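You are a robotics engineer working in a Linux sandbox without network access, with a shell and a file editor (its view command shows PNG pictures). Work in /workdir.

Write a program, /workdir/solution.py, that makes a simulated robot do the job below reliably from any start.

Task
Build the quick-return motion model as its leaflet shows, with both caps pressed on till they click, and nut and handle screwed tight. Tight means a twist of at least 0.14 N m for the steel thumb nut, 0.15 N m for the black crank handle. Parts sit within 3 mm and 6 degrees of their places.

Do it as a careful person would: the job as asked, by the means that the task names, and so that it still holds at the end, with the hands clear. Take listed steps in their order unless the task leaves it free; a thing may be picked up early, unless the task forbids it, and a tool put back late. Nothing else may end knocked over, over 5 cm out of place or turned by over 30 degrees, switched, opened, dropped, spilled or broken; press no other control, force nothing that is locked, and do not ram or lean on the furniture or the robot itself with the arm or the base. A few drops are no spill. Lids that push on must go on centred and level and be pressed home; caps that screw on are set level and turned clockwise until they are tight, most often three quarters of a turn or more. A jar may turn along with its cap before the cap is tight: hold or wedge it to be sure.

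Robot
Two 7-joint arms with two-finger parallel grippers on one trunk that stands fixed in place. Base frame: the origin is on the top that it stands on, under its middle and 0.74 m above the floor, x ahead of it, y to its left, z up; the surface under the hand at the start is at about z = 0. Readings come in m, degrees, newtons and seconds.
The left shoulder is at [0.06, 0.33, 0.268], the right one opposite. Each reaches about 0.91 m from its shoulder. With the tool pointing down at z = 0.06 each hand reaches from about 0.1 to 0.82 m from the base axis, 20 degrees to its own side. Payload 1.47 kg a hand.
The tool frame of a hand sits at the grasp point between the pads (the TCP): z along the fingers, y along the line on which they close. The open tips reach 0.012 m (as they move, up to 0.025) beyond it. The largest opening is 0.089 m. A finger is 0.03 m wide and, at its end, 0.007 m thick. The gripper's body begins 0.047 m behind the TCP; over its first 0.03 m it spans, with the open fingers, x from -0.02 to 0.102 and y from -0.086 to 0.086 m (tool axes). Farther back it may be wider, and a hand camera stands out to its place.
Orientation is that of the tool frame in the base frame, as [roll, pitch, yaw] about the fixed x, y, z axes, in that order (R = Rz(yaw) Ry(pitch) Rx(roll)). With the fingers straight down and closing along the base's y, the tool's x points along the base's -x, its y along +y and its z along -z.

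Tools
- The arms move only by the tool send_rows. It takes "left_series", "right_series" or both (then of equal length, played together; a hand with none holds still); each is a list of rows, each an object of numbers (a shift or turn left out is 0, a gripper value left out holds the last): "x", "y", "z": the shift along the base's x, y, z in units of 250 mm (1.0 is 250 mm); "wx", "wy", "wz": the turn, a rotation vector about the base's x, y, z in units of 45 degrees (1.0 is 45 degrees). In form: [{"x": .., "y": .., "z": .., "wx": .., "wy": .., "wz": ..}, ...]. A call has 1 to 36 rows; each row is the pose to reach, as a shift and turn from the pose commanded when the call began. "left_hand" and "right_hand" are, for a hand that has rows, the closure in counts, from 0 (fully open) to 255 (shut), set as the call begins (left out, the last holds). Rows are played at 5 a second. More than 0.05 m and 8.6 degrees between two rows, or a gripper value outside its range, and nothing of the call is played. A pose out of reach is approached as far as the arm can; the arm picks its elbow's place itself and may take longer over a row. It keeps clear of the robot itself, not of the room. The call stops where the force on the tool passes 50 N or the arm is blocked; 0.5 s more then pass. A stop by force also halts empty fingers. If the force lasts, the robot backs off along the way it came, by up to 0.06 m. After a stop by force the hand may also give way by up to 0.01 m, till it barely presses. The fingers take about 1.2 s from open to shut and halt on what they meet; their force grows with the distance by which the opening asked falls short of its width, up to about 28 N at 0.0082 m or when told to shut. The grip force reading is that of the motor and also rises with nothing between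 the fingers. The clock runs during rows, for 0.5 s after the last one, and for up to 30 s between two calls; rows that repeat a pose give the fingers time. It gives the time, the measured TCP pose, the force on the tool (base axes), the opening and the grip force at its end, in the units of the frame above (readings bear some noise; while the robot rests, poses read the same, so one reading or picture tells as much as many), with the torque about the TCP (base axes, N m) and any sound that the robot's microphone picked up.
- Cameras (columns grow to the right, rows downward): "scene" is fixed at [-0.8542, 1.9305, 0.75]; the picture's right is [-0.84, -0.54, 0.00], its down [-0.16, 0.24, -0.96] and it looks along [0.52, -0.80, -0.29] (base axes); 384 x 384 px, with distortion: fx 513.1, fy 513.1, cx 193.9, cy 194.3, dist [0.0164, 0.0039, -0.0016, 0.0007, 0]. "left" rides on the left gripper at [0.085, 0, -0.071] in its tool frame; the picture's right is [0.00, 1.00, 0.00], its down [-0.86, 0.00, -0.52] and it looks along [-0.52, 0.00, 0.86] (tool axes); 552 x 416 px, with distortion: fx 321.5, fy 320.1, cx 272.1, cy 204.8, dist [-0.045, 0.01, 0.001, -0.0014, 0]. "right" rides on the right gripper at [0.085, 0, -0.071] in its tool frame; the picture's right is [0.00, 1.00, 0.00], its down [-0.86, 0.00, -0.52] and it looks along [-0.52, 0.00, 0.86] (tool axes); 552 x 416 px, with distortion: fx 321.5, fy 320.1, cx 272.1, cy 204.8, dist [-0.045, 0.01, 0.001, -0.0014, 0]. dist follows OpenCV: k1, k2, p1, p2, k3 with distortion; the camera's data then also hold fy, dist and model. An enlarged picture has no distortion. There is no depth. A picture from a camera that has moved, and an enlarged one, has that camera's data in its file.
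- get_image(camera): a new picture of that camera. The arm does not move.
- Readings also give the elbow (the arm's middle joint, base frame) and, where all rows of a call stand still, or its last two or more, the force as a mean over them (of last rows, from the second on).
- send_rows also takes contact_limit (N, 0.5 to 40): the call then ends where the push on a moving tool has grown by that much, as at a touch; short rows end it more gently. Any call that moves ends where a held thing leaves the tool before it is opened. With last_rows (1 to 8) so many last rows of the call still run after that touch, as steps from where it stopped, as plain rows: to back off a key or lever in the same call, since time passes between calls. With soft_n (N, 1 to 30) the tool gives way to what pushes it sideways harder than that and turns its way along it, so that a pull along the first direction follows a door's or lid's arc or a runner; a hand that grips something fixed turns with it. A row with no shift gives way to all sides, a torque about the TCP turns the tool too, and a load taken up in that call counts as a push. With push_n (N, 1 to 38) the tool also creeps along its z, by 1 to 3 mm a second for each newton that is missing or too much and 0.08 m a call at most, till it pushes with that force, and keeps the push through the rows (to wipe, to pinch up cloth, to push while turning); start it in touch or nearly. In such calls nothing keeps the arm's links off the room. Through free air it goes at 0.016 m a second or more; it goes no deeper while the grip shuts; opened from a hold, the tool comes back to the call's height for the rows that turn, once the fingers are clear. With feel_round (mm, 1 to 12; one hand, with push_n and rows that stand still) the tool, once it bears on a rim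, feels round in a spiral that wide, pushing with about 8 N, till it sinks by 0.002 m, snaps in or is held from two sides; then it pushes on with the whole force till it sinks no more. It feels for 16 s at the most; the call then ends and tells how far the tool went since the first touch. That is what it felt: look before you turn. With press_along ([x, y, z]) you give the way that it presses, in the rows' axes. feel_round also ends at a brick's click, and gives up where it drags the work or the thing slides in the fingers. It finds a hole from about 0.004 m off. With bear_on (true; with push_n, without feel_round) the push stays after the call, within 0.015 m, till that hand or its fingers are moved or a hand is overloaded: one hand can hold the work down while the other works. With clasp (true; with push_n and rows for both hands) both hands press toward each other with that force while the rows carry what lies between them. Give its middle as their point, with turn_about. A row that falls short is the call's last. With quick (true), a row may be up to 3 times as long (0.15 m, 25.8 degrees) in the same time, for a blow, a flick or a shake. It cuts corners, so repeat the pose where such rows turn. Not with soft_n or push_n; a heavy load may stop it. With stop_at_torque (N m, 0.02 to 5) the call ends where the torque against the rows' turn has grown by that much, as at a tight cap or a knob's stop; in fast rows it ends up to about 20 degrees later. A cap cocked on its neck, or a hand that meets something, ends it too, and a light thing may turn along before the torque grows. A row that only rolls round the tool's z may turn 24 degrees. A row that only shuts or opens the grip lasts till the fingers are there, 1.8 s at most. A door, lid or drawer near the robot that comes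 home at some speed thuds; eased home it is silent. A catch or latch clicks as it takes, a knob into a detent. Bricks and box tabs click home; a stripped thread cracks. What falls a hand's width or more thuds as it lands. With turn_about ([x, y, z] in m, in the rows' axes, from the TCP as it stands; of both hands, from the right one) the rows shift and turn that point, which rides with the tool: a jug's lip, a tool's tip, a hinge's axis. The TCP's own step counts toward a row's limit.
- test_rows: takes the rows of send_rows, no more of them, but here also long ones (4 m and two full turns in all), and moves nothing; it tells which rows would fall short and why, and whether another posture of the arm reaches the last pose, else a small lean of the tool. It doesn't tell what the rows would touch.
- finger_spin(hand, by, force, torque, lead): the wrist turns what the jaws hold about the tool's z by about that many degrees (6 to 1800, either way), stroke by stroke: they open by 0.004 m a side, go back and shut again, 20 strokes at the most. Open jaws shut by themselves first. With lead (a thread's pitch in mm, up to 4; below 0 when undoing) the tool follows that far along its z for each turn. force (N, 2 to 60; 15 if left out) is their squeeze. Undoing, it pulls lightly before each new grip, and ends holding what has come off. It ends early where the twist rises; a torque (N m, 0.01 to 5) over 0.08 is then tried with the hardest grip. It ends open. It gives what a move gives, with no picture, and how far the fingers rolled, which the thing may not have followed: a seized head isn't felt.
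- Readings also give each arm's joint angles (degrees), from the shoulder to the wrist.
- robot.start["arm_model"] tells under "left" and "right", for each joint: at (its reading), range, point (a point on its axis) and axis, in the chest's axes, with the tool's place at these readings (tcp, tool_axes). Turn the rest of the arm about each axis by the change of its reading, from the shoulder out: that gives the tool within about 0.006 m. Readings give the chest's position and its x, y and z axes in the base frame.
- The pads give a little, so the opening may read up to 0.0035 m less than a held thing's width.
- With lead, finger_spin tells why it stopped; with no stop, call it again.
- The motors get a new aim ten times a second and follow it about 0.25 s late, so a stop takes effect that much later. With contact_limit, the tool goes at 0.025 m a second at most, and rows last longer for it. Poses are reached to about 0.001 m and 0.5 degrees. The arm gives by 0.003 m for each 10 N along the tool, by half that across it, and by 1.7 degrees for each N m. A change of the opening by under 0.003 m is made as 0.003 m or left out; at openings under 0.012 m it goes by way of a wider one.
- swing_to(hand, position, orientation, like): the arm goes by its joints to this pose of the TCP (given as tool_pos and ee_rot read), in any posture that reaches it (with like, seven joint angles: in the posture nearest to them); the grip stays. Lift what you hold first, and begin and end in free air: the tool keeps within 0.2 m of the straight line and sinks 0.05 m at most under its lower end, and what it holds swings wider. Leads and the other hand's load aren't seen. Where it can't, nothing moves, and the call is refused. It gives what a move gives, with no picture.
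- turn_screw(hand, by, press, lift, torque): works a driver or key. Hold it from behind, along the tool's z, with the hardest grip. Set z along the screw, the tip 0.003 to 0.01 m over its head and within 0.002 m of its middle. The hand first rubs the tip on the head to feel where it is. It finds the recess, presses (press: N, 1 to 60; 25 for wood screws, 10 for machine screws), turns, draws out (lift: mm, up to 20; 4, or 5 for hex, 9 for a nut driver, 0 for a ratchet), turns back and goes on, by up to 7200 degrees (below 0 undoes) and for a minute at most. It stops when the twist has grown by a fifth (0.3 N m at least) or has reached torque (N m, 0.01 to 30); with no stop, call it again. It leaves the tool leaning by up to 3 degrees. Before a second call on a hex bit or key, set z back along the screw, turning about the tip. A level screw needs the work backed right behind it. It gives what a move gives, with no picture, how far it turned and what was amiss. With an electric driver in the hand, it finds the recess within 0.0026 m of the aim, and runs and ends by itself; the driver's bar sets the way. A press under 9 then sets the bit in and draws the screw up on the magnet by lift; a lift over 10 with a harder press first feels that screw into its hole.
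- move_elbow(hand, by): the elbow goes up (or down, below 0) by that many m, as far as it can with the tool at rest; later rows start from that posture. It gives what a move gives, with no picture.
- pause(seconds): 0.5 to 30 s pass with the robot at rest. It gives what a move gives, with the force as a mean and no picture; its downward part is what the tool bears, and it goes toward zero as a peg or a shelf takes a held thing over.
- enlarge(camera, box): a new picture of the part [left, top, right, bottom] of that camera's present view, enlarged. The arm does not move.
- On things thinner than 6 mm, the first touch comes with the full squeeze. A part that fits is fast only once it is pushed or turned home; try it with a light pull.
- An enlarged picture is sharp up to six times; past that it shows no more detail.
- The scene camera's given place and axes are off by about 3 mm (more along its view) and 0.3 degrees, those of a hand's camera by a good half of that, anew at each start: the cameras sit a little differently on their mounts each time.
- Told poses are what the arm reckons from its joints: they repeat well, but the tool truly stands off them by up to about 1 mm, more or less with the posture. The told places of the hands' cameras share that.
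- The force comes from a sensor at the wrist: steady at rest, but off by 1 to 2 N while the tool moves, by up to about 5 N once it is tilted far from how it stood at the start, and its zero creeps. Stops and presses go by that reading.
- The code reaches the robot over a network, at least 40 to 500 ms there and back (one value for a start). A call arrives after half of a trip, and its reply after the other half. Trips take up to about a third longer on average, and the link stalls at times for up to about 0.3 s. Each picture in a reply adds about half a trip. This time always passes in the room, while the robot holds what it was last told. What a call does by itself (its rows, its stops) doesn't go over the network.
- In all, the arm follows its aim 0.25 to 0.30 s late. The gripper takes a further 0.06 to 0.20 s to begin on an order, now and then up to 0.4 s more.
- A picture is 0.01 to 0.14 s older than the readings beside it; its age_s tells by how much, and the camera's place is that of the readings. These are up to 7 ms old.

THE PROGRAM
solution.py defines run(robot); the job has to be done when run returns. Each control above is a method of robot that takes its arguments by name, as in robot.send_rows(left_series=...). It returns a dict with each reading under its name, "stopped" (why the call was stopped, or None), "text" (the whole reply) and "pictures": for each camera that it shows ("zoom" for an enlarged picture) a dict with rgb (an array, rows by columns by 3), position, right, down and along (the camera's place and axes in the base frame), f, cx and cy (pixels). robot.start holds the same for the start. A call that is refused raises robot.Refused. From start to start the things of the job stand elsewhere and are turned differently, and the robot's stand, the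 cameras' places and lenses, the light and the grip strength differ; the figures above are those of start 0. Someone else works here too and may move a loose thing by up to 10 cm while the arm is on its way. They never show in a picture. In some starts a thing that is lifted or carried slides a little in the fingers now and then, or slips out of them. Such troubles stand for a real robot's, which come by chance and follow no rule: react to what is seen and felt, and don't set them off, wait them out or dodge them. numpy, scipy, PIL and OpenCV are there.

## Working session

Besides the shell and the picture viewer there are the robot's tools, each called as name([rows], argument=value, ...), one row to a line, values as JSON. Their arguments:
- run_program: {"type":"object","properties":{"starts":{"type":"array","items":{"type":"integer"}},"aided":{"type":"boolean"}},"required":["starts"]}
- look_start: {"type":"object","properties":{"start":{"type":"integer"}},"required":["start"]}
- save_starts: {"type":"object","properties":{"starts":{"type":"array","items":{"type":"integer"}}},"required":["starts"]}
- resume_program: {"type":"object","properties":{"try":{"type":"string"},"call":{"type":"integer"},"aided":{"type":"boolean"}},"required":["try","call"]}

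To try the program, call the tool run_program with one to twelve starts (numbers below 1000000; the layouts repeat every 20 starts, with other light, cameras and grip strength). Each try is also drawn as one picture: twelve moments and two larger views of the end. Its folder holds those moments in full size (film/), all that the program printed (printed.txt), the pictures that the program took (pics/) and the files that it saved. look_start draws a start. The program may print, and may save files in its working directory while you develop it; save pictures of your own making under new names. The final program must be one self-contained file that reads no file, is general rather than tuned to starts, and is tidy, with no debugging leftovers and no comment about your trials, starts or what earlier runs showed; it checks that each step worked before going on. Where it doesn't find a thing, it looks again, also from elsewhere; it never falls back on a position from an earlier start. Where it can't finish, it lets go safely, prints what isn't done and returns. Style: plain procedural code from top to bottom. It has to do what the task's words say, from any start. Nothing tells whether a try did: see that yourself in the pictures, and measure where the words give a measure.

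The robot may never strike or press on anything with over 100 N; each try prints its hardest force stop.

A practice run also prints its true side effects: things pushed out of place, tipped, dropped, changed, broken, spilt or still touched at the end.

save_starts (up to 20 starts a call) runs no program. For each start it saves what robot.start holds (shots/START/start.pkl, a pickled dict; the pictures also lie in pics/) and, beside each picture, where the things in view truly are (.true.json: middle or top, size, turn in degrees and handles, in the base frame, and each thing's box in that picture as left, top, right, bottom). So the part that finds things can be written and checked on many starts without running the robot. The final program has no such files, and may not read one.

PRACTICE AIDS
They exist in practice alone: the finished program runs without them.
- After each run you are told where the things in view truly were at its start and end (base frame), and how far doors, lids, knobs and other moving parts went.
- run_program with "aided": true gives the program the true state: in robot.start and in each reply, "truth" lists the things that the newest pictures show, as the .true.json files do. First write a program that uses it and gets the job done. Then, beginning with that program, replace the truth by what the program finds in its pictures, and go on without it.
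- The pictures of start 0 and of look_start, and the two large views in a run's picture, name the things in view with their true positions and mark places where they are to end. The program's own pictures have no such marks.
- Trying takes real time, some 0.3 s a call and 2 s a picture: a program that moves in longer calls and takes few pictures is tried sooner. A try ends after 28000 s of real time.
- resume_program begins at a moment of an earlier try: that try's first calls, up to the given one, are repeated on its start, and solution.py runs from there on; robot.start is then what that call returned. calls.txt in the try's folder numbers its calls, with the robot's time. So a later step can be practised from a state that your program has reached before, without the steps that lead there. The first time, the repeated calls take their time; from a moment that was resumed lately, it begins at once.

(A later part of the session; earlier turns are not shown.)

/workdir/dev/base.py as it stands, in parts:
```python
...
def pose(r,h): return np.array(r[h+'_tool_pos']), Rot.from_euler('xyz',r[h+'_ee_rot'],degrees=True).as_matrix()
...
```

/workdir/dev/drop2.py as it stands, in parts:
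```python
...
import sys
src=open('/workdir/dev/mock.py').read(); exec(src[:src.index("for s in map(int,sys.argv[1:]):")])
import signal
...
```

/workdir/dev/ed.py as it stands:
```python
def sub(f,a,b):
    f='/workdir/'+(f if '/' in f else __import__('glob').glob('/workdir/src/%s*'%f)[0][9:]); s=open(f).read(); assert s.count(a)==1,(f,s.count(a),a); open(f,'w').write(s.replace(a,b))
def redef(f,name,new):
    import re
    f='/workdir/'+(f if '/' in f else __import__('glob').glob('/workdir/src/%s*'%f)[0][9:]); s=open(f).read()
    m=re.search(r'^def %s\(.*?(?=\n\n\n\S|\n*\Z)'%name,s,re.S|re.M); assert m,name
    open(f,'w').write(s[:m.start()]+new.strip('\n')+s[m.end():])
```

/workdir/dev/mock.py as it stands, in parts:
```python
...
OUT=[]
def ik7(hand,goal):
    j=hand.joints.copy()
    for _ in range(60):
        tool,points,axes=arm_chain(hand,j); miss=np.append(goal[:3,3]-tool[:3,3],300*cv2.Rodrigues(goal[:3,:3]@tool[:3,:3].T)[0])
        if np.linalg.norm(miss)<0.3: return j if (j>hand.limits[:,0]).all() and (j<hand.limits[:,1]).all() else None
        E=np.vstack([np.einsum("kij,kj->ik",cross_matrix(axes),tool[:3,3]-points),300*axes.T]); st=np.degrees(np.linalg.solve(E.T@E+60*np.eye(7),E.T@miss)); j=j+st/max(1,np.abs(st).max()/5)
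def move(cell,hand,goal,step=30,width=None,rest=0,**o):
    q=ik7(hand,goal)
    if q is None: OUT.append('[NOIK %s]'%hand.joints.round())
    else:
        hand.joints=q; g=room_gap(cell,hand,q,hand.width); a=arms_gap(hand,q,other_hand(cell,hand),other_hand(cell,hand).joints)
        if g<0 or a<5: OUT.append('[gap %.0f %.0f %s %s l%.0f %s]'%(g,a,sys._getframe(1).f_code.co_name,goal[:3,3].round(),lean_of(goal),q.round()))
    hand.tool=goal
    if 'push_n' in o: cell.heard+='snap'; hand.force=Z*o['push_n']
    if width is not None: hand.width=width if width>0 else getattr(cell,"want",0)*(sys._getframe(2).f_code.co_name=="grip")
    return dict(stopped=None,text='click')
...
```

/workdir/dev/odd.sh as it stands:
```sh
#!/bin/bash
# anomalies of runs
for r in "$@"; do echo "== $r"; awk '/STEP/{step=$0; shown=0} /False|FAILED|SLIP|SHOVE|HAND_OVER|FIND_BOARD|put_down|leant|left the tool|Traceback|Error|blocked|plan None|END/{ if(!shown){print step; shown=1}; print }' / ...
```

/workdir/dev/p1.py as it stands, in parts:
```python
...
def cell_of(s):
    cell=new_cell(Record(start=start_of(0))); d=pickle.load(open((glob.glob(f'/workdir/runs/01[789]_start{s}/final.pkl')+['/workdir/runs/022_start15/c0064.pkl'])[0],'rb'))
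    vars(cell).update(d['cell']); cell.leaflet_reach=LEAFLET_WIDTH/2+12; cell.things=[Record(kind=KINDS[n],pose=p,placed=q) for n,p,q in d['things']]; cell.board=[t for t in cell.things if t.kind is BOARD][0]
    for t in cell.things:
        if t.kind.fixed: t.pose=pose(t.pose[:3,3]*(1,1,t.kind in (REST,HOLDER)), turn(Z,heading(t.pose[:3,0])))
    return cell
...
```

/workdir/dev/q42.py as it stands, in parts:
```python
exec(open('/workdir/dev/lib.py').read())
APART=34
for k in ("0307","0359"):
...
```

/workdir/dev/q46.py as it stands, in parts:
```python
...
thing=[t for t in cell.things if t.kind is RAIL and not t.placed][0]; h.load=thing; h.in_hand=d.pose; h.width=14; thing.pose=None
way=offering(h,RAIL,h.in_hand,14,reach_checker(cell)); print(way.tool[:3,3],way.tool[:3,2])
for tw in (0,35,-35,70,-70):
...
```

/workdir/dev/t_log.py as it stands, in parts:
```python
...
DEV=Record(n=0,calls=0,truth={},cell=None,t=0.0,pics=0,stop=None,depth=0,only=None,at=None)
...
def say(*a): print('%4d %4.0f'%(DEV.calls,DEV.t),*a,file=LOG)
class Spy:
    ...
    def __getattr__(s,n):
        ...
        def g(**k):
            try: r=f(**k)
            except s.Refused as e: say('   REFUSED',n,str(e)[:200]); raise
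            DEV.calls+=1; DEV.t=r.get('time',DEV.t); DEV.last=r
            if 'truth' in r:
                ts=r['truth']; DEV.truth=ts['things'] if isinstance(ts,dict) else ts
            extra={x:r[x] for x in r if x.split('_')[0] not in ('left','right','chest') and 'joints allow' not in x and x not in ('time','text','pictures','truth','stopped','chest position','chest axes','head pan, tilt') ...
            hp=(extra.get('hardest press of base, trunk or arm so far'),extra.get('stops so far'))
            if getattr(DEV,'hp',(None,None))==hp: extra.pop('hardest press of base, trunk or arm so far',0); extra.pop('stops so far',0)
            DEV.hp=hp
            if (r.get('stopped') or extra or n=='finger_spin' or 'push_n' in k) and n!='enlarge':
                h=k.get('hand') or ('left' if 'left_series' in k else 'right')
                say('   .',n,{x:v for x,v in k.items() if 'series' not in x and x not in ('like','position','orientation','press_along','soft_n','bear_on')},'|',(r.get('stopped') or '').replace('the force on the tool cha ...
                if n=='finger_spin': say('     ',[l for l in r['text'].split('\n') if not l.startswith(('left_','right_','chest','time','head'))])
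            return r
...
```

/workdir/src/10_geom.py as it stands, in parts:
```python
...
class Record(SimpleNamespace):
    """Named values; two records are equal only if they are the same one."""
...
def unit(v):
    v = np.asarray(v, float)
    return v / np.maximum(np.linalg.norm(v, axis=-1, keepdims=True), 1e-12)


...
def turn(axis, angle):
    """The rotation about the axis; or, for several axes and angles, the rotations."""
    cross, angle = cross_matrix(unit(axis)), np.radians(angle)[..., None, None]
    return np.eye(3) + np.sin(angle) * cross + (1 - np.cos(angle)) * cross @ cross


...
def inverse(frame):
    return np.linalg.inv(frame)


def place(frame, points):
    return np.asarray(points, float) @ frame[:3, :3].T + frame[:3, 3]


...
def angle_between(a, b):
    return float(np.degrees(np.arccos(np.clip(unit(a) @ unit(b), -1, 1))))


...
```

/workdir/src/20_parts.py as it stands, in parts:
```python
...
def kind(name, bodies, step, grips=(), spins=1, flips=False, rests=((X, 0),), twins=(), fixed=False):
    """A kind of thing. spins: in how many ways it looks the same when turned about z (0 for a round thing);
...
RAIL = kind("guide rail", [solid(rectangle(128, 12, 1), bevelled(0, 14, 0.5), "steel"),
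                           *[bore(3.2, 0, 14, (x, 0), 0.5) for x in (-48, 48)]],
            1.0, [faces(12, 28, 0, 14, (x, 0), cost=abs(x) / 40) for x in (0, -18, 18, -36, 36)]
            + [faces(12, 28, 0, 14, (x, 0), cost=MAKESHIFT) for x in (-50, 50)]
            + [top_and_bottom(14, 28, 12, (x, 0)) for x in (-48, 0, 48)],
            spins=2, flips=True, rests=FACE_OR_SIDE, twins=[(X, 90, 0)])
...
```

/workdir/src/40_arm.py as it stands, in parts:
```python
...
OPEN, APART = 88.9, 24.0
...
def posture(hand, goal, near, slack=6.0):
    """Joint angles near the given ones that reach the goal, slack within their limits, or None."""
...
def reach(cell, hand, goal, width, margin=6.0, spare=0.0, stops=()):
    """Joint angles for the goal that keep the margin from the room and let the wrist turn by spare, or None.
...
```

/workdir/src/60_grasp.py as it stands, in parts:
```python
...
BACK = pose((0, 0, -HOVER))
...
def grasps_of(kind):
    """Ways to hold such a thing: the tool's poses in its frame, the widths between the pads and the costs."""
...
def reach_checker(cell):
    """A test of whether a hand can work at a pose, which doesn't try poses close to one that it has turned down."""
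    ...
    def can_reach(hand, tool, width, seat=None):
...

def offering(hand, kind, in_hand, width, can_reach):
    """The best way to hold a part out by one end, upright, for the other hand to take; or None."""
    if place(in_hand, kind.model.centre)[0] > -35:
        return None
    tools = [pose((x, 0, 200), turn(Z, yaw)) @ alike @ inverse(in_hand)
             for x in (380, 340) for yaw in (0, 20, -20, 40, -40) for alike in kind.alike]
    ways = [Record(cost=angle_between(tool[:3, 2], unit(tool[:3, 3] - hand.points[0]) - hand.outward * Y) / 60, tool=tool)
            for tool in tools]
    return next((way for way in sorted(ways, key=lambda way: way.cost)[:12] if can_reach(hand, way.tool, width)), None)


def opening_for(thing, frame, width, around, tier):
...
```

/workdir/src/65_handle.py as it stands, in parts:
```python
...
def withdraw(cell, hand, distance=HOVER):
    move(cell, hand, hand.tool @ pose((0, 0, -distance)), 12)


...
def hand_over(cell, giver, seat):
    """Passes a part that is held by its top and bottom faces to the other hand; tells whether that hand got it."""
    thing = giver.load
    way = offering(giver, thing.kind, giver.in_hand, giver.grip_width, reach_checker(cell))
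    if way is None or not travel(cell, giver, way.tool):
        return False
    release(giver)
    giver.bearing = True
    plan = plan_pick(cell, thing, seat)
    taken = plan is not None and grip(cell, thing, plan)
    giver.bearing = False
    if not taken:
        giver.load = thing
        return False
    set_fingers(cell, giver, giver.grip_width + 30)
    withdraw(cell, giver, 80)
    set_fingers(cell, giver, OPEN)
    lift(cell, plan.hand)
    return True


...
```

```bash
cd /workdir; cat > /tmp/e.py <<'E'
exec(open('/workdir/dev/ed.py').read())
sub('dev/mock.py',"    q=ik7(hand,goal)\n","    q=ik7(hand,goal)\n    if posture(hand,goal,hand.joints,slack=3) is None: OUT.append('[ELBOW %s/%s %s]'%(sys._getframe(1).f_code.co_name,sys._getframe(2).f_code.co_name,hand.joints.round()))\n    else: q=posture(hand,goal,hand.joints,slack=3)\n")
sub('dev/t_log.py',"            DEV.calls+=1; DEV.t=r.get('time',DEV.t); DEV.last=r\n","""            for h in ('left','right') if n in ('send_rows','finger_spin') and hasattr(DEV,'last') else ():
                a,b=np.array(DEV.last.get(h+'_joint angles',r[h+'_joint angles'])),np.array(r[h+'_joint angles'])
                if abs(a[2]-b[2])>12: say('   ELBOW',h,sys._getframe(2).f_code.co_name,sys._getframe(3).f_code.co_name,a,b)
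            DEV.calls+=1; DEV.t=r.get('time',DEV.t); DEV.last=r
""")
redef('60','offering','''def offering(hand, kind, in_hand, width, can_reach):
    """The best way to hold a part out by one end, upright, for the other hand to take, with room to draw back; or None."""
    if place(in_hand, kind.model.centre)[0] > -35:
        return None
    tools = [pose((x, 0, 200), turn(Z, yaw)) @ alike @ inverse(in_hand)
             for x in (380, 420) for yaw in (0, 20, -20, 40, -40) for alike in kind.alike]
    ways = [Record(cost=angle_between(tool[:3, 2], unit(tool[:3, 3] - hand.points[0]) - hand.outward * Y) / 60, tool=tool)
            for tool in tools]
    return next((way for way in sorted(ways, key=lambda way: way.cost)[:16]
                 if can_reach(hand, way.tool, width) and can_reach(hand, way.tool @ BACK, OPEN)), None)
''')
E
python3 /tmp/e.py; sed -i 's/blocked|plan None/blocked|ELBOW|plan None/' dev/odd.sh; tail -22 dev/mock.py | cut -c1-260; cat > dev/q47.py <<'E'
__name__='x'; exec(open('/workdir/dev/p1.py').read())
frames,widths,costs=grasps_of(RAIL)
ids=[i for i in range(len(frames)) if abs(frames[i][2,1])>0.5 and abs(abs(frames[i][0,3])-48)<0.1 and abs(frames[i][0,2])<0.01 and place(inverse(frames[i]),RAIL.model.centre)[0]<-35]
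seen={}
for i in ids: seen.setdefault(tuple(np.round(frames[i][:3,:3].ravel())),i)
print(len(seen))
for s in (0,1,7,14,17,19):
  cell=cell_of(s); cell.cramped=False; th=[t for t in cell.things if t.kind is RAIL][0]
  for hand in cell.hands:
    i=list(seen.values())[0]
    w=offering(hand,RAIL,inverse(frames[i]),14,reach_checker(cell))
    if w is None: print(s,hand.name,None); continue
    j=reach(cell,hand,w.tool,14); b=posture(hand,w.tool@pose((0,0,-80)),j)
    print(s,hand.name,'wall %.0f'%cell.wall,w.tool[:3,3],w.tool[:3,2],j.round(),None if b is None else b.round())
E
python3 dev/q47.py
```

```text
if os.environ.get('PM'):
    @wrap('seating_now')
    def _(f,cell,hand,seat):
        r=f(cell,hand,seat)
        if r is None:
            for a in hand.load.kind.alike:
                t=seat.pose@a@inverse(hand.in_hand)
                if lean_of(t)<40: print(hand.name,t[:3,3],heading(t[:3,0]),lean_of(t),[[None if q is None else round(room_gap(cell,hand,q,hand.grip_width+6)) for q in [posture(hand,t@pose((0,0,-b)),tw) for tw in (0,35,-35,70,-70)]] for b in (0,45)],len(hand.sh
        return r
for s in map(int,sys.argv[1:]):
    cell=cell_of(s); cell.robot=Mock(cell); OUT.clear(); t=time.time()
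    for k,n in STEPS:
        OUT.append('| '+k.name.split()[-1][:3]); t1=time.time()
        if not fit_part(cell,k,n):
            th=[t for t in cell.things if t.kind is k and not t.placed][0]; OUT.append('FAIL(%.0f at %s)'%(tilt_of(th.pose),middle_of(th).round())); th.pose=seat_of(cell,k,n).pose; th.placed=True
            for h in cell.hands: h.load=None; h.width=OPEN; h.bearing=False
        if os.environ.get("V"): print(" ".join(OUT[-30:])[-300:],flush=True)
        if time.time()-t1>12: OUT.append('%.0fs'%(time.time()-t1))
    o=[]
    for x in OUT:
        if x not in o[-4:] or x[0]=='|': o.append(x)
    print(s%20,'%.0fs %d'%(time.time()-t,cell.robot.n),' '.join(o),flush=True)
4
0 left wall -579 [365.84   8.45 207.  ] [ 0.34 -0.94  0.  ] [ 26.  -7.   0. 164. 133.  74. 106.] [  8. -17.   0. 174. 116.  80. 110.]
0 right wall -579 [365.84  -8.45 207.  ] [ 0.34  0.94 -0.  ] [ 26.  -7.   0. 164. 133.  74. 106.] [  8. -17.   0. 174. 116.  80. 110.]
1 left wall -577 [365.84   8.45 207.  ] [ 0.34 -0.94  0.  ] [ 26.  -7.   0. 164. 133.  74. 106.] [  8. -17.   0. 174. 116.  80. 110.]
1 right wall -577 [365.84  -8.45 207.  ] [ 0.34  0.94 -0.  ] [ 26.  -7.   0. 164. 133.  74. 106.] [  8. -17.   0. 174. 116.  80. 110.]
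7 left wall -670 [365.84   8.45 207.  ] [ 0.34 -0.94  0.  ] [ 26.  -7.   0. 164. 133.  74. 106.] [  8. -17.   0. 174. 116.  80. 110.]
7 right wall -670 [365.84  -8.45 207.  ] [ 0.34  0.94 -0.  ] [ 26.  -7.   0. 164. 133.  74. 106.] [  8. -17.   0. 174. 116.  80. 110.]
14 left wall -670 [365.84   8.45 207.  ] [ 0.34 -0.94  0.  ] [ 26.  -7.   0. 164. 133.  74. 106.] [  8. -17.   0. 174. 116.  80. 110.]
14 right wall -670 [365.84  -8.45 207.  ] [ 0.34  0.94 -0.  ] [ 26.  -7.   0. 164. 133.  74. 106.] [  8. -17.   0. 174. 116.  80. 110.]
17 left wall -767 [365.84   8.45 207.  ] [ 0.34 -0.94  0.  ] [ 26.  -7.   0. 164. 133.  74. 106.] [  8. -17.   0. 174. 116.  80. 110.]
17 right wall -767 [365.84  -8.45 207.  ] [ 0.34  0.94 -0.  ] [ 26.  -7.   0. 164. 133.  74. 106.] [  8. -17.   0. 174. 116.  80. 110.]
19 left wall -777 [365.84   8.45 207.  ] [ 0.34 -0.94  0.  ] [ 26.  -7.   0. 164. 133.  74. 106.] [  8. -17.   0. 174. 116.  80. 110.]
19 right wall -777 [365.84  -8.45 207.  ] [ 0.34  0.94 -0.  ] [ 26.  -7.   0. 164. 133.  74. 106.] [  8. -17.   0. 174. 116.  80. 110.]
```

```bash
cd /workdir; cat > /tmp/e.py <<'E'
exec(open('/workdir/dev/ed.py').read())
redef('60','offering','''def offering(hand, kind, in_hand, width, can_reach):
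    """The best way to hold a part out by one end, upright, for the other hand to take, with room to draw back; or None."""
    if place(in_hand, kind.model.centre)[0] > -35:
        return None
    for x in (420, 380):
        tools = [pose((x, 0, 200), turn(Z, yaw)) @ alike @ inverse(in_hand) for yaw in range(-40, 41, 20) for alike in kind.alike]
        costs = [angle_between(tool[:3, 2], unit(tool[:3, 3] - hand.points[0]) - hand.outward * Y) / 60 for tool in tools]
        for number in np.argsort(costs)[:6]:
            if can_reach(hand, tools[number], width) and can_reach(hand, tools[number] @ BACK, OPEN):
                return Record(cost=costs[number], tool=tools[number])
    return None
''')
sub('65',"withdraw(cell, giver, 80)","withdraw(cell, giver, 70)")
E
python3 /tmp/e.py; python3 dev/q47.py | head -4; sed -i 's/^APART=34/APART=30/' dev/q42.py; python3 dev/q42.py | cut -c1-200; (timeout 500 python3 dev/mock.py 1 14 0 2 3 4 5 > /tmp/m1.txt 2>&1 & timeout 500 python3 dev/mock.py 7 8 10 11 13 17 18 > /tmp/m2.txt 2>&1; wait); cat /tmp/m1.txt /tmp/m2.txt | cut -c1-700
```

```text
4
0 left wall -579 [365.84   8.45 207.  ] [ 0.34 -0.94  0.  ] [ 26.  -7.   0. 164. 133.  74. 106.] [  8. -17.   0. 174. 116.  80. 110.]
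0 right wall -579 [365.84  -8.45 207.  ] [ 0.34  0.94 -0.  ] [ 26.  -7.   0. 164. 133.  74. 106.] [  8. -17.   0. 174. 116.  80. 110.]
1 left wall -577 [365.84   8.45 207.  ] [ 0.34 -0.94  0.  ] [ 26.  -7.   0. 164. 133.  74. 106.] [  8. -17.   0. 174. 116.  80. 110.]
0307 offer [366.23  -3.35 207.07] z [ 0.34  0.94 -0.  ] x [-0.94  0.34  0.  ] cost 0.07
  joints [ 26.76  -6.23   0.   163.09 134.3   73.29 106.35]
  rail [420.  -0. 207.] 160.0 0.0
  plan ('left', np.float64(3.1843307657173727), array([-45.34,   0.  ,  22.53]), 14.999999999999972, -20.00000000000001) 18.801877975463867
0359 offer [367.47  -3.08 207.1 ] z [ 0.35  0.94 -0.  ] x [-0.94  0.35  0.  ] cost 0.07
  joints [ 27.09  -6.21   0.   163.11 135.22  73.13 106.14]
  rail [420.  -0. 207.] -19.999999999999993 180.0
  plan ('left', np.float64(3.9759974323840446), array([45.34, -0.  , -8.53]), 15.0, -19.99999999999999) 53.56302356719971
1 79s 177 | whe l4.0p30 | pin l0.8 | arm l1.8 | blo l2.7 | rai r2.8+7p90 l3.8p165 [gap 80 -21 set_fingers [367.  -5. 207.] l90 [ 26.  -6.   0. 163. 134.  74. 106.]] lay 175 l1.1p180 58s | rai r1.5 | ram r0.8 | lin r1.8p15 | cap l0.7 lay 0 r0.8 | cap r1.0 | han l0.4 | nut l0.2 | arr r1.2 | arr r1.5
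14 31s 175 | whe l2.7p15 [ELBOW lift/fetch [  2. -71.  70. 172.  56.  76. -38.]] | pin l0.8 | arm l1.0 | blo l2.7 | rai r1.0 | rai r2.4p90 l3.2p165 [gap 102 -16 set_fingers [446. -55. 207.] l90 [ 13.   1.   0. 155. 126.  75. -71.]] 16s | ram r1.0 | lin r0.8 | cap r1.3 | cap l0.7 | han r1.5 | nut l2.7p30 lay 5 r0.3 | arr r1.3 | arr r1.8
0 38s 170 | whe l1.0 | pin l1.9p15 21s | arm l3.7+11 | blo l4.2 | rai r1.2 | rai r1.1 | ram r0.9 [ELBOW lift/fetch [-11. -73.  70. 171.  68.  76.   3.]] | lin r1.1p15 | cap l0.6 lay 0 r0.9 | cap l5.8p45 lay 25 l0.6 | han l0.4 | nut l0.2 | arr r1.3 | arr r1.9
2 27s 177 | whe l0.7 [ELBOW lift/fetch [ 72. -68. -70. 171. -67.  71.  64.]] | pin l0.8 | arm l1.6 | blo l4.3+11p15 | rai r1.0 | rai l1.6 | ram r0.7 | lin r1.2p15 | cap r1.5 | cap l4.3p90 lay 25 r0.6 | han l0.6 | nut l2.5p15 lay 0 r0.2 | arr r5.5p30 | arr r1.9
3 25s 176 | whe r1.2 | pin l0.8 | arm l3.9+11 | blo l2.8 | rai r1.0 | rai r0.9 | ram l1.4 | lin r1.7p15 | cap l0.6 [Tl noroute] [gap -1 18 lift_off [211.  -2. 159.] l0 [-14. -53.  70. 140.  51.  73. -45.]] | cap l3.1 | han l1.5 | nut shove True [25.  7.  0.] l2.3p15 lay 0 r0.3 | arr r2.3+11 | arr r2.0
4 17s 160 | whe l2.6p15 [ELBOW lift/fetch [ -9. -77.  70. 172.  61.  83. -31.]] | pin l0.8 | arm l1.0 | blo l2.7 | rai r2.9+11 | rai r1.4 | ram r0.8 | lin r1.4p15 | cap r1.0 | cap l0.9 | han l0.6 | nut l0.2 | arr r1.7 | arr r2.0
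5 19s 165 | whe l0.8 | pin | arm l4.0+11 | blo r4.8+11p30 lay 0 r2.7 | rai r1.0 | rai r1.2 | ram r0.8 | lin r1.4p15 | cap r1.0 | cap l0.7 | han l0.4 | nut l0.6 | arr r2.2 [ELBOW lift_off/make_fast [-20. -61.  70. 168.  64.  65.  -8.]] | arr l2.7
7 32s 170 | whe r2.5p15 | pin l0.7 | arm l2.5 | blo l2.9 | rai r1.4 | rai r1.6 | ram r2.4p45 lay 0 r0.6 13s | lin r1.1+11 | cap l1.3 lay 0 r0.6 | cap l0.6 | han l0.5 | nut | arr r2.5 | arr r1.8
8 120s 199 | whe l1.2 [ELBOW lift/fetch [ 70. -66. -70. 171. -67.  70.  67.]] | pin l0.7 | arm l1.0 | blo l4.6+11 | rai r0.9 [ELBOW lift/fetch [-33. -66.  70. 173.  68.  69. -24.]] | rai l4.1p15 | ram r0.7 | lin r1.7p15 | cap l0.6 lay 0 r1.2 | cap l5.9p165 [ELBOW lift/fetch [  8. -61.  70. 172.  51.  68. -67.]] lay 100 l4.3p90 25 l0.6 19s | han l0.4 | nut l0.3 | arr r0.8 lay 0 r1.0 r1.7 l5.9+11p30 79s | arr r1.8
10 18s 167 | whe r1.1 | pin l0.6 | arm l1.4 | blo l4.9p75 lay 25 r3.0 | rai r1.0 | rai r2.4p15 | ram r2.2p15 | lin r1.0 | cap l0.8 | cap r2.8+7 | han l0.6 | nut l0.3 | arr r1.0 | arr r1.9
11 29s 180 | whe l0.9 | pin l0.8 | arm l2.9 | blo l4.8p75 lay 15 l2.8 | rai r2.2p15 | rai r3.9p15 [ELBOW lift/fetch [ 52. -77. -70. 171. -70.  95.  -7.]] | ram l3.1p45 lay 0 l1.1 | lin r0.6 | cap r1.1 | cap l1.1 | han l1.5 | nut l1.9p15 lay 0 l0.2 | arr r1.2 [ELBOW lift_off/make_fast [-27. -67.  70. 170.  66.  70. -14.]] | arr r2.0
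13 15s 161 | whe r2.5p15 | pin l0.8 | arm l2.2 | blo l3.1 | rai r1.0 | rai r1.5 | ram l1.6 | lin r0.5 | cap r1.2 | cap l0.8 | han l0.4 | nut l1.7 | arr r1.1 | arr r1.6
17 28s 166 | whe l1.1 [ELBOW lift/fetch [ -3. -68.  70. 171.  67.  71.  -1.]] | pin r5.3p180 lay 115 l5.7+11p30 17s | arm l1.0 | blo r3.2 | rai r1.1 [ELBOW lift_off/make_fast [-23. -63.  70. 169.  65.  67. -11.]] | rai r2.3p15 [ELBOW lift/fetch [ 47. -77. -70. 171. -66.  95.  10.]] | ram r0.8 | lin r1.1+11 | cap r1.0 | cap l1.2 | han l0.8 | nut l0.2 | arr r1.5 [ELBOW lift_off/make_fast [ 69. -72. -70. 172. -68.  75.  63.]] | arr r2.2
18 37s 170 | whe r2.4 | pin l0.5 | arm l4.4+7 | blo l2.8 | rai l2.0 | rai r1.8 | ram r1.0 | lin r0.7 | cap l0.6 | cap l5.2p180 lay 115 l4.1p90 25 l0.8 22s | han l0.4 | nut l0.6 | arr r1.4 | arr r2.2
```

```bash
cd /workdir && : > dev/conf.py && dev/build.sh dev/t_log.py && wc -l solution.py && cat dev/build.sh && cat dev/odd.sh && ls runs | tail -5
```

```text
2821 solution.py
2821 solution.py
#!/bin/bash
cd /workdir; cat src/*.py "$@" > solution.py; python3 -m py_compile solution.py && wc -l solution.py
#!/bin/bash
# anomalies of runs
for r in "$@"; do echo "== $r"; awk '/STEP/{step=$0; shown=0} /False|FAILED|SLIP|SHOVE|HAND_OVER|FIND_BOARD|put_down|leant|left the tool|Traceback|Error|blocked|ELBOW|plan None|END/{ if(!shown){print step; shown=1}; print }' /workdir/runs/$r/log.txt | sed "s/ cpu [0-9.]*$//; s/  */ /g" | cut -c1-${W:-130} | awk '{k=$3 $4 $5 $6; if(k==last){n++} else {if(n>1)print "   (x" n ")"; n=1; print}; last=k}' | head -${N:-25}; done
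055_start138
055_start139
055_start140
055_start141
055_start142
```

```bash
cd /workdir && cat src/40_arm.py
```

```text
# ---------------------------------------------------------------- the arms and the room

OPEN, APART = 88.9, 24.0
LENS = np.array([85.0, 0.0, -70.5])
SIGHT = unit([-0.517, 0.0, 0.856])
MOUNT = pose(LENS, np.c_[Y, np.cross(SIGHT, Y), SIGHT])
MAST = np.array([[(-110, -50, -9), (50, 50, 52)], [(-110, -38, 52), (38, 38, 91)], [(-110, -22, 91), (69, 22, 105)],
                 [(-220, -25, 105), (12, 25, 900)]], float)
MAST_BAR = np.array(list(itertools.product((17, 30, 43, 56, 69), range(-22, 23, 11), (91, 105))), float)
CORNERS = np.array(list(itertools.product((False, True), repeat=3)))


class Slip(Exception):
    """A part has left the fingers unasked."""


def pointing_down(yaw, lean=0.0):
    """Tool axes with the camera on the side given by yaw; a positive lean turns the camera's view downward."""
    return turn(Z, yaw) @ turn(Y, -lean) @ np.diag([1.0, -1.0, -1.0])


def finger_tip(width):
    """How far the finger tips reach beyond the tool point at this opening."""
    return np.sqrt(55.0 ** 2 - (width / 2 - 9) ** 2) - 29.5


@functools.cache
def hand_boxes(width):
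    """The hand as boxes (low corner, high corner) in the tool's frame; the first two are the pads."""
    tip, gap = finger_tip(width), width / 2
    finger = [[(-15.5, gap, tip - 40), (15.5, gap + 7, tip)],
              [(-8, gap + 7, tip - 42), (8, gap + 14, tip - 9)],
              [(-14, gap, tip - 55), (14, gap + 22, tip - 39)],
              [(-7, 30, -88), (7, 54 + 0.38 * width, tip - 52)]]
    boxes = [np.sort(np.array(box, float) * (1, side, 1), axis=0) for box in finger for side in (1, -1)]
    return np.array(boxes + [[(-25, -52, -80), (25, 52, -46)], [(-38, -52, -175), (38, 52, -80)],
                             [(-56, -17, -119), (-28, 17, -81)], [(76, -13, -99), (112, 13, -63)],
                             [(30, -6, -124), (80, 6, -86)]])


def box_corners(boxes):
    return np.where(CORNERS, boxes[..., 1:, :], boxes[..., :1, :])


def box_gaps(boxes, points):
    """The distance from each point to the nearest box; negative inside one."""
    beyond = np.maximum(boxes[:, None, 0] - points, points - boxes[:, None, 1])
    return (np.linalg.norm(np.maximum(beyond, 0), axis=2) + np.minimum(beyond.max(2), 0)).min(0)


def new_hand(name, start):
    chain, chest = start["arm_model"][name], np.array(start["chest position"]) * 1000
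    return Record(name=name, zero=np.array(chain["at"]), limits=np.array(chain["range"]), axes=unit(chain["axis"]),
                  points=np.array(chain["point"]) * 1000 + chest, outward=1 if name == "left" else -1,
                  home=pose(np.array(chain["tcp"]) * 1000 + chest,
                            Rotation.from_matrix(np.transpose(chain["tool_axes"])).as_matrix()),
                  focal=start["pictures"][name]["f"],
                  centre=(start["pictures"][name]["cx"], start["pictures"][name]["cy"]), load=None, tint=np.ones(3),
                  mount=MOUNT, calibration=0.0, bearing=False, shunned=[], fumbles=0)


def other_hand(cell, hand):
    return cell.hands[hand is cell.hands[0]]


def release(hand):
    """Counts the held part as left where it is."""
    if hand.load is not None:
        hand.load.pose, hand.load = hand.tool @ hand.in_hand, None


def take_readings(cell, reply):
    for hand in cell.hands:
        hand.tool = pose(np.array(reply[hand.name + "_tool_pos"]) * 1000,
                         Rotation.from_euler("xyz", reply[hand.name + "_ee_rot"], degrees=True).as_matrix())
        hand.joints = np.array(reply[hand.name + "_joint angles"])
        hand.width = reply[hand.name + "_gripper_width"] * 1000
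        hand.force = np.array(reply[hand.name + "_contact_force"])
        hand.moment = np.array(reply[hand.name + "_moment"])
    cell.heard += str(reply.get("heard", ""))
    for hand in cell.hands:
        if hand.load is not None and abs(hand.width - hand.squeezed) > 4:
            thing = hand.load
            release(hand)
            raise Slip(thing)
    return reply


def arm_chain(hand, joints):
    """The tool's pose, and a point on and the direction of each joint's axis."""
    links = np.tile(np.eye(4), (7, 1, 1))
    links[:, :3, :3] = turn(hand.axes, joints - hand.zero)
    links[:, :3, 3] = hand.points - np.einsum("kij,kj->ki", links[:, :3, :3], hand.points)
    links = np.array(list(itertools.accumulate(links, np.matmul)))
    return (links[-1] @ hand.home, np.einsum("kij,kj->ki", links[:, :3, :3], hand.points) + links[:, :3, 3],
            np.einsum("kij,kj->ki", links[:, :3, :3], hand.axes))


def rough_posture(hand, goal, twist=0.0, over=False):
    """A first guess at the joint angles, with the upper arm twisted as given and the wrist turned over or not."""
    bearing = -hand.outward * heading(place(goal, (0, 0, -247)) - hand.points[0])
    roll = bearing + hand.outward * heading(goal[:3, 0] - goal[:3, 2] * goal[2, 0])
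    return np.array([bearing - 0.8 * twist, 0, twist, *((160, 150, -30, roll + 180) if over else (110, 0, 70, roll))])


def posture(hand, goal, near, slack=6.0):
    """Joint angles near the given ones that reach the goal, slack within their limits, or None."""
    joints, moving = np.array(near, float), [0, 1, 3, 4, 5, 6]
    for _ in range(16):
        tool, points, axes = arm_chain(hand, joints)
        miss = np.append(goal[:3, 3] - tool[:3, 3], 300 * cv2.Rodrigues(goal[:3, :3] @ tool[:3, :3].T)[0])
        if np.linalg.norm(miss) < 0.3:
            joints = (joints + 180) % 360 - 180
            room = np.minimum(joints - hand.limits[:, 0], hand.limits[:, 1] - joints)
            return joints if room.min() > slack else None
        effect = np.vstack([np.einsum("kij,kj->ik", cross_matrix(axes), tool[:3, 3] - points), 300 * axes.T])[:, moving]
        step = np.degrees(np.linalg.solve(effect.T @ effect + 60 * np.eye(6), effect.T @ miss))
        joints[moving] += step / max(1, np.abs(step).max() / 25)
    return None


def arm_balls(hand, joints):
    """Centres and radii of balls that fill the arm from the shoulder to the gripper, and the tool's pose."""
    tool, points, _ = arm_chain(hand, joints)
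    spine = np.array([points[1], points[2], points[3], points[4], points[6], place(tool, (0, 0, -110))])
    centres, index, _ = spread(spine[:-1], spine[1:], 40)
    return centres, np.array([85.0, 80.0, 80.0, 60.0, 52.0])[index], tool


def hand_points(hand, tool, width):
    """Corners of the hand and points of what it holds."""
    points = box_corners(hand_boxes(round(width))).reshape(-1, 3)
    if hand.load is not None:
        points = np.vstack([points, place(hand.in_hand, hand.load.kind.cloud[::25])])
    return place(tool, points)


def room_gap(cell, hand, joints, width):
    """How far the arm stays from the table and the things on it, the walls, the shelf, the mast and the robot itself."""
    centres, radii, tool = arm_balls(hand, joints)
    extras = hand_points(hand, tool, width)
    points, sizes = np.vstack([centres, extras]), np.r_[radii, np.zeros(len(extras))]
    walls = np.array([[(735, -2e3, -9), (2e3, 2e3, 2e3)], [(-2e3, -2e3, -9), (2e3, cell.wall, 2e3)],
                      [(490, -2e3, 640), (2e3, 2e3, 2e3)]])
    leaflet = np.array([[(0, -cell.leaflet_reach, 0), (150, cell.leaflet_reach, 300)]])
    gaps = np.min([box_gaps(walls, points), box_gaps(MAST, place(inverse(cell.mast), points)),
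                   box_gaps(leaflet, place(inverse(cell.leaflet @ pose(axes=turn(Y, LEAFLET_LEAN))), points)),
                   np.linalg.norm(points - other_hand(cell, hand).points[0], axis=1) - 112], axis=0)
    feet = np.array([arm.points[0] * (1, 1, 0) + (0, 0, z) for arm in cell.hands for z in range(20, 280, 40)])
    own = np.linalg.norm(points[len(centres) - 4:, None] - feet, axis=2).min(1) - 52 - sizes[len(centres) - 4:]
    shoulder = np.linalg.norm(centres[-4:] - hand.points[0], axis=1) - 160
    bar = box_gaps(hand_boxes(round(width)), place(inverse(tool) @ cell.mast, MAST_BAR))
    low = centres[:, 2] - radii < 75
    things = [(box_gaps(thing.kind.model.bounds[None], place(inverse(thing.pose), centres[low])) - radii[low]).min()
              for thing in (standing(cell) if low.any() else ())]
    return min((gaps - sizes).min(), own.min(), shoulder.min(), bar.min(), (centres[:, 2] - radii).min() - 20, *things)


def arms_gap(hand, joints, other, other_joints):
    """How far the two arms beyond their shoulders, and what they hold, stay from each other."""
    balls = []
    for arm, angles in ((hand, joints), (other, other_joints)):
        centres, radii, tool = arm_balls(arm, angles)
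        extras = hand_points(arm, tool, arm.width)[::3]
        balls.append((np.vstack([centres[3:], extras]), np.r_[np.minimum(radii[3:], 60), np.full(len(extras), 12.0)]))
    (mine, my_radii), (theirs, their_radii) = balls
    return (np.linalg.norm(mine[:, None] - theirs, axis=2) - my_radii[:, None] - their_radii).min()


def is_close(hand, goal):
    return bool(np.linalg.norm((goal - hand.tool)[:3, 3]) < 160 and turn_size(goal[:3, :3] @ hand.tool[:3, :3].T) < 25)


def reach(cell, hand, goal, width, margin=6.0, spare=0.0, stops=()):
    """Joint angles for the goal that keep the margin from the room and let the wrist turn by spare, or None.

    The same posture has to serve at the stops nearby: rows of (tool pose, opening).
    Where the work is cramped against the arm's own base, the wrist may turn over.
    """
    def has_room(joints, opening, apart=APART / 2 + 2):
        return (joints is not None and room_gap(cell, hand, joints, opening) > margin
                and not (other.bearing and arms_gap(hand, joints, other, other.joints) < apart))

    other, span = other_hand(cell, hand), np.linalg.norm(place(goal, (0, 0, -247)) - hand.points[0])
    if span > 720:
        return None
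    wrists = (False, True) if cell.cramped and span < 260 else (False,)
    guesses = [rough_posture(hand, goal, twist, over) for over in wrists for twist in (0, 35, -35, 70, -70)]
    for guess in [hand.joints] * is_close(hand, goal) + guesses:
        joints = posture(hand, goal, guess)
        if joints is None or abs(joints[6]) > 171 - spare or any(np.abs(joints - bad).max() < 8 for bad in hand.shunned):
            continue
        if has_room(joints, width, APART) and all(has_room(posture(hand, stop, joints), opening) for stop, opening in stops):
            return joints
    return None


def rows_along(poses, origin):
    """Poses as rows of send_rows: shifts and turns from the origin."""
    rows = []
    for frame in poses:
        shift = (frame[:3, 3] - origin[:3, 3]) / 250
        rotation = Rotation.from_matrix(frame[:3, :3] @ origin[:3, :3].T).as_rotvec(degrees=True) / 45
        rows.append(dict(zip(("x", "y", "z", "wx", "wy", "wz"), map(float, np.r_[shift, rotation]))))
    return rows


def between(first, last, share):
    rotation = Rotation.from_matrix(last[:3, :3] @ first[:3, :3].T).as_rotvec()
    return pose(first[:3, 3] + share * (last[:3, 3] - first[:3, 3]),
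                Rotation.from_rotvec(share * rotation).as_matrix() @ first[:3, :3])


def move(cell, hand, goal, step=30.0, width=None, rest=0, **options):
    """Moves the tool in a straight line, step mm a row; the fingers go to the width as it starts."""
    origin = hand.tool
    count = max(np.linalg.norm(goal[:3, 3] - origin[:3, 3]) / step, turn_size(goal[:3, :3] @ origin[:3, :3].T) / min(step, 7))
    count = int(np.clip(np.ceil(count), 1, 36 - rest))
    rows = rows_along([between(origin, goal, (i + 1) / count) for i in range(count)] + [goal] * rest, origin)
    if width is not None:
        options[hand.name + "_hand"] = int(np.clip(round(255 * (1 - width / OPEN)), 0, 255))
    return take_readings(cell, cell.robot.send_rows(**{hand.name + "_series": rows}, **options))


def set_fingers(cell, hand, width):
    return move(cell, hand, hand.tool, width=width)


def swing(cell, hand, goal, joints):
    angles = Rotation.from_matrix(goal[:3, :3]).as_euler("xyz", degrees=True)
    return take_readings(cell, cell.robot.swing_to(hand=hand.name, position=(goal[:3, 3] / 1000).tolist(),
                                                   orientation=angles.tolist(), like=joints.tolist()))
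```

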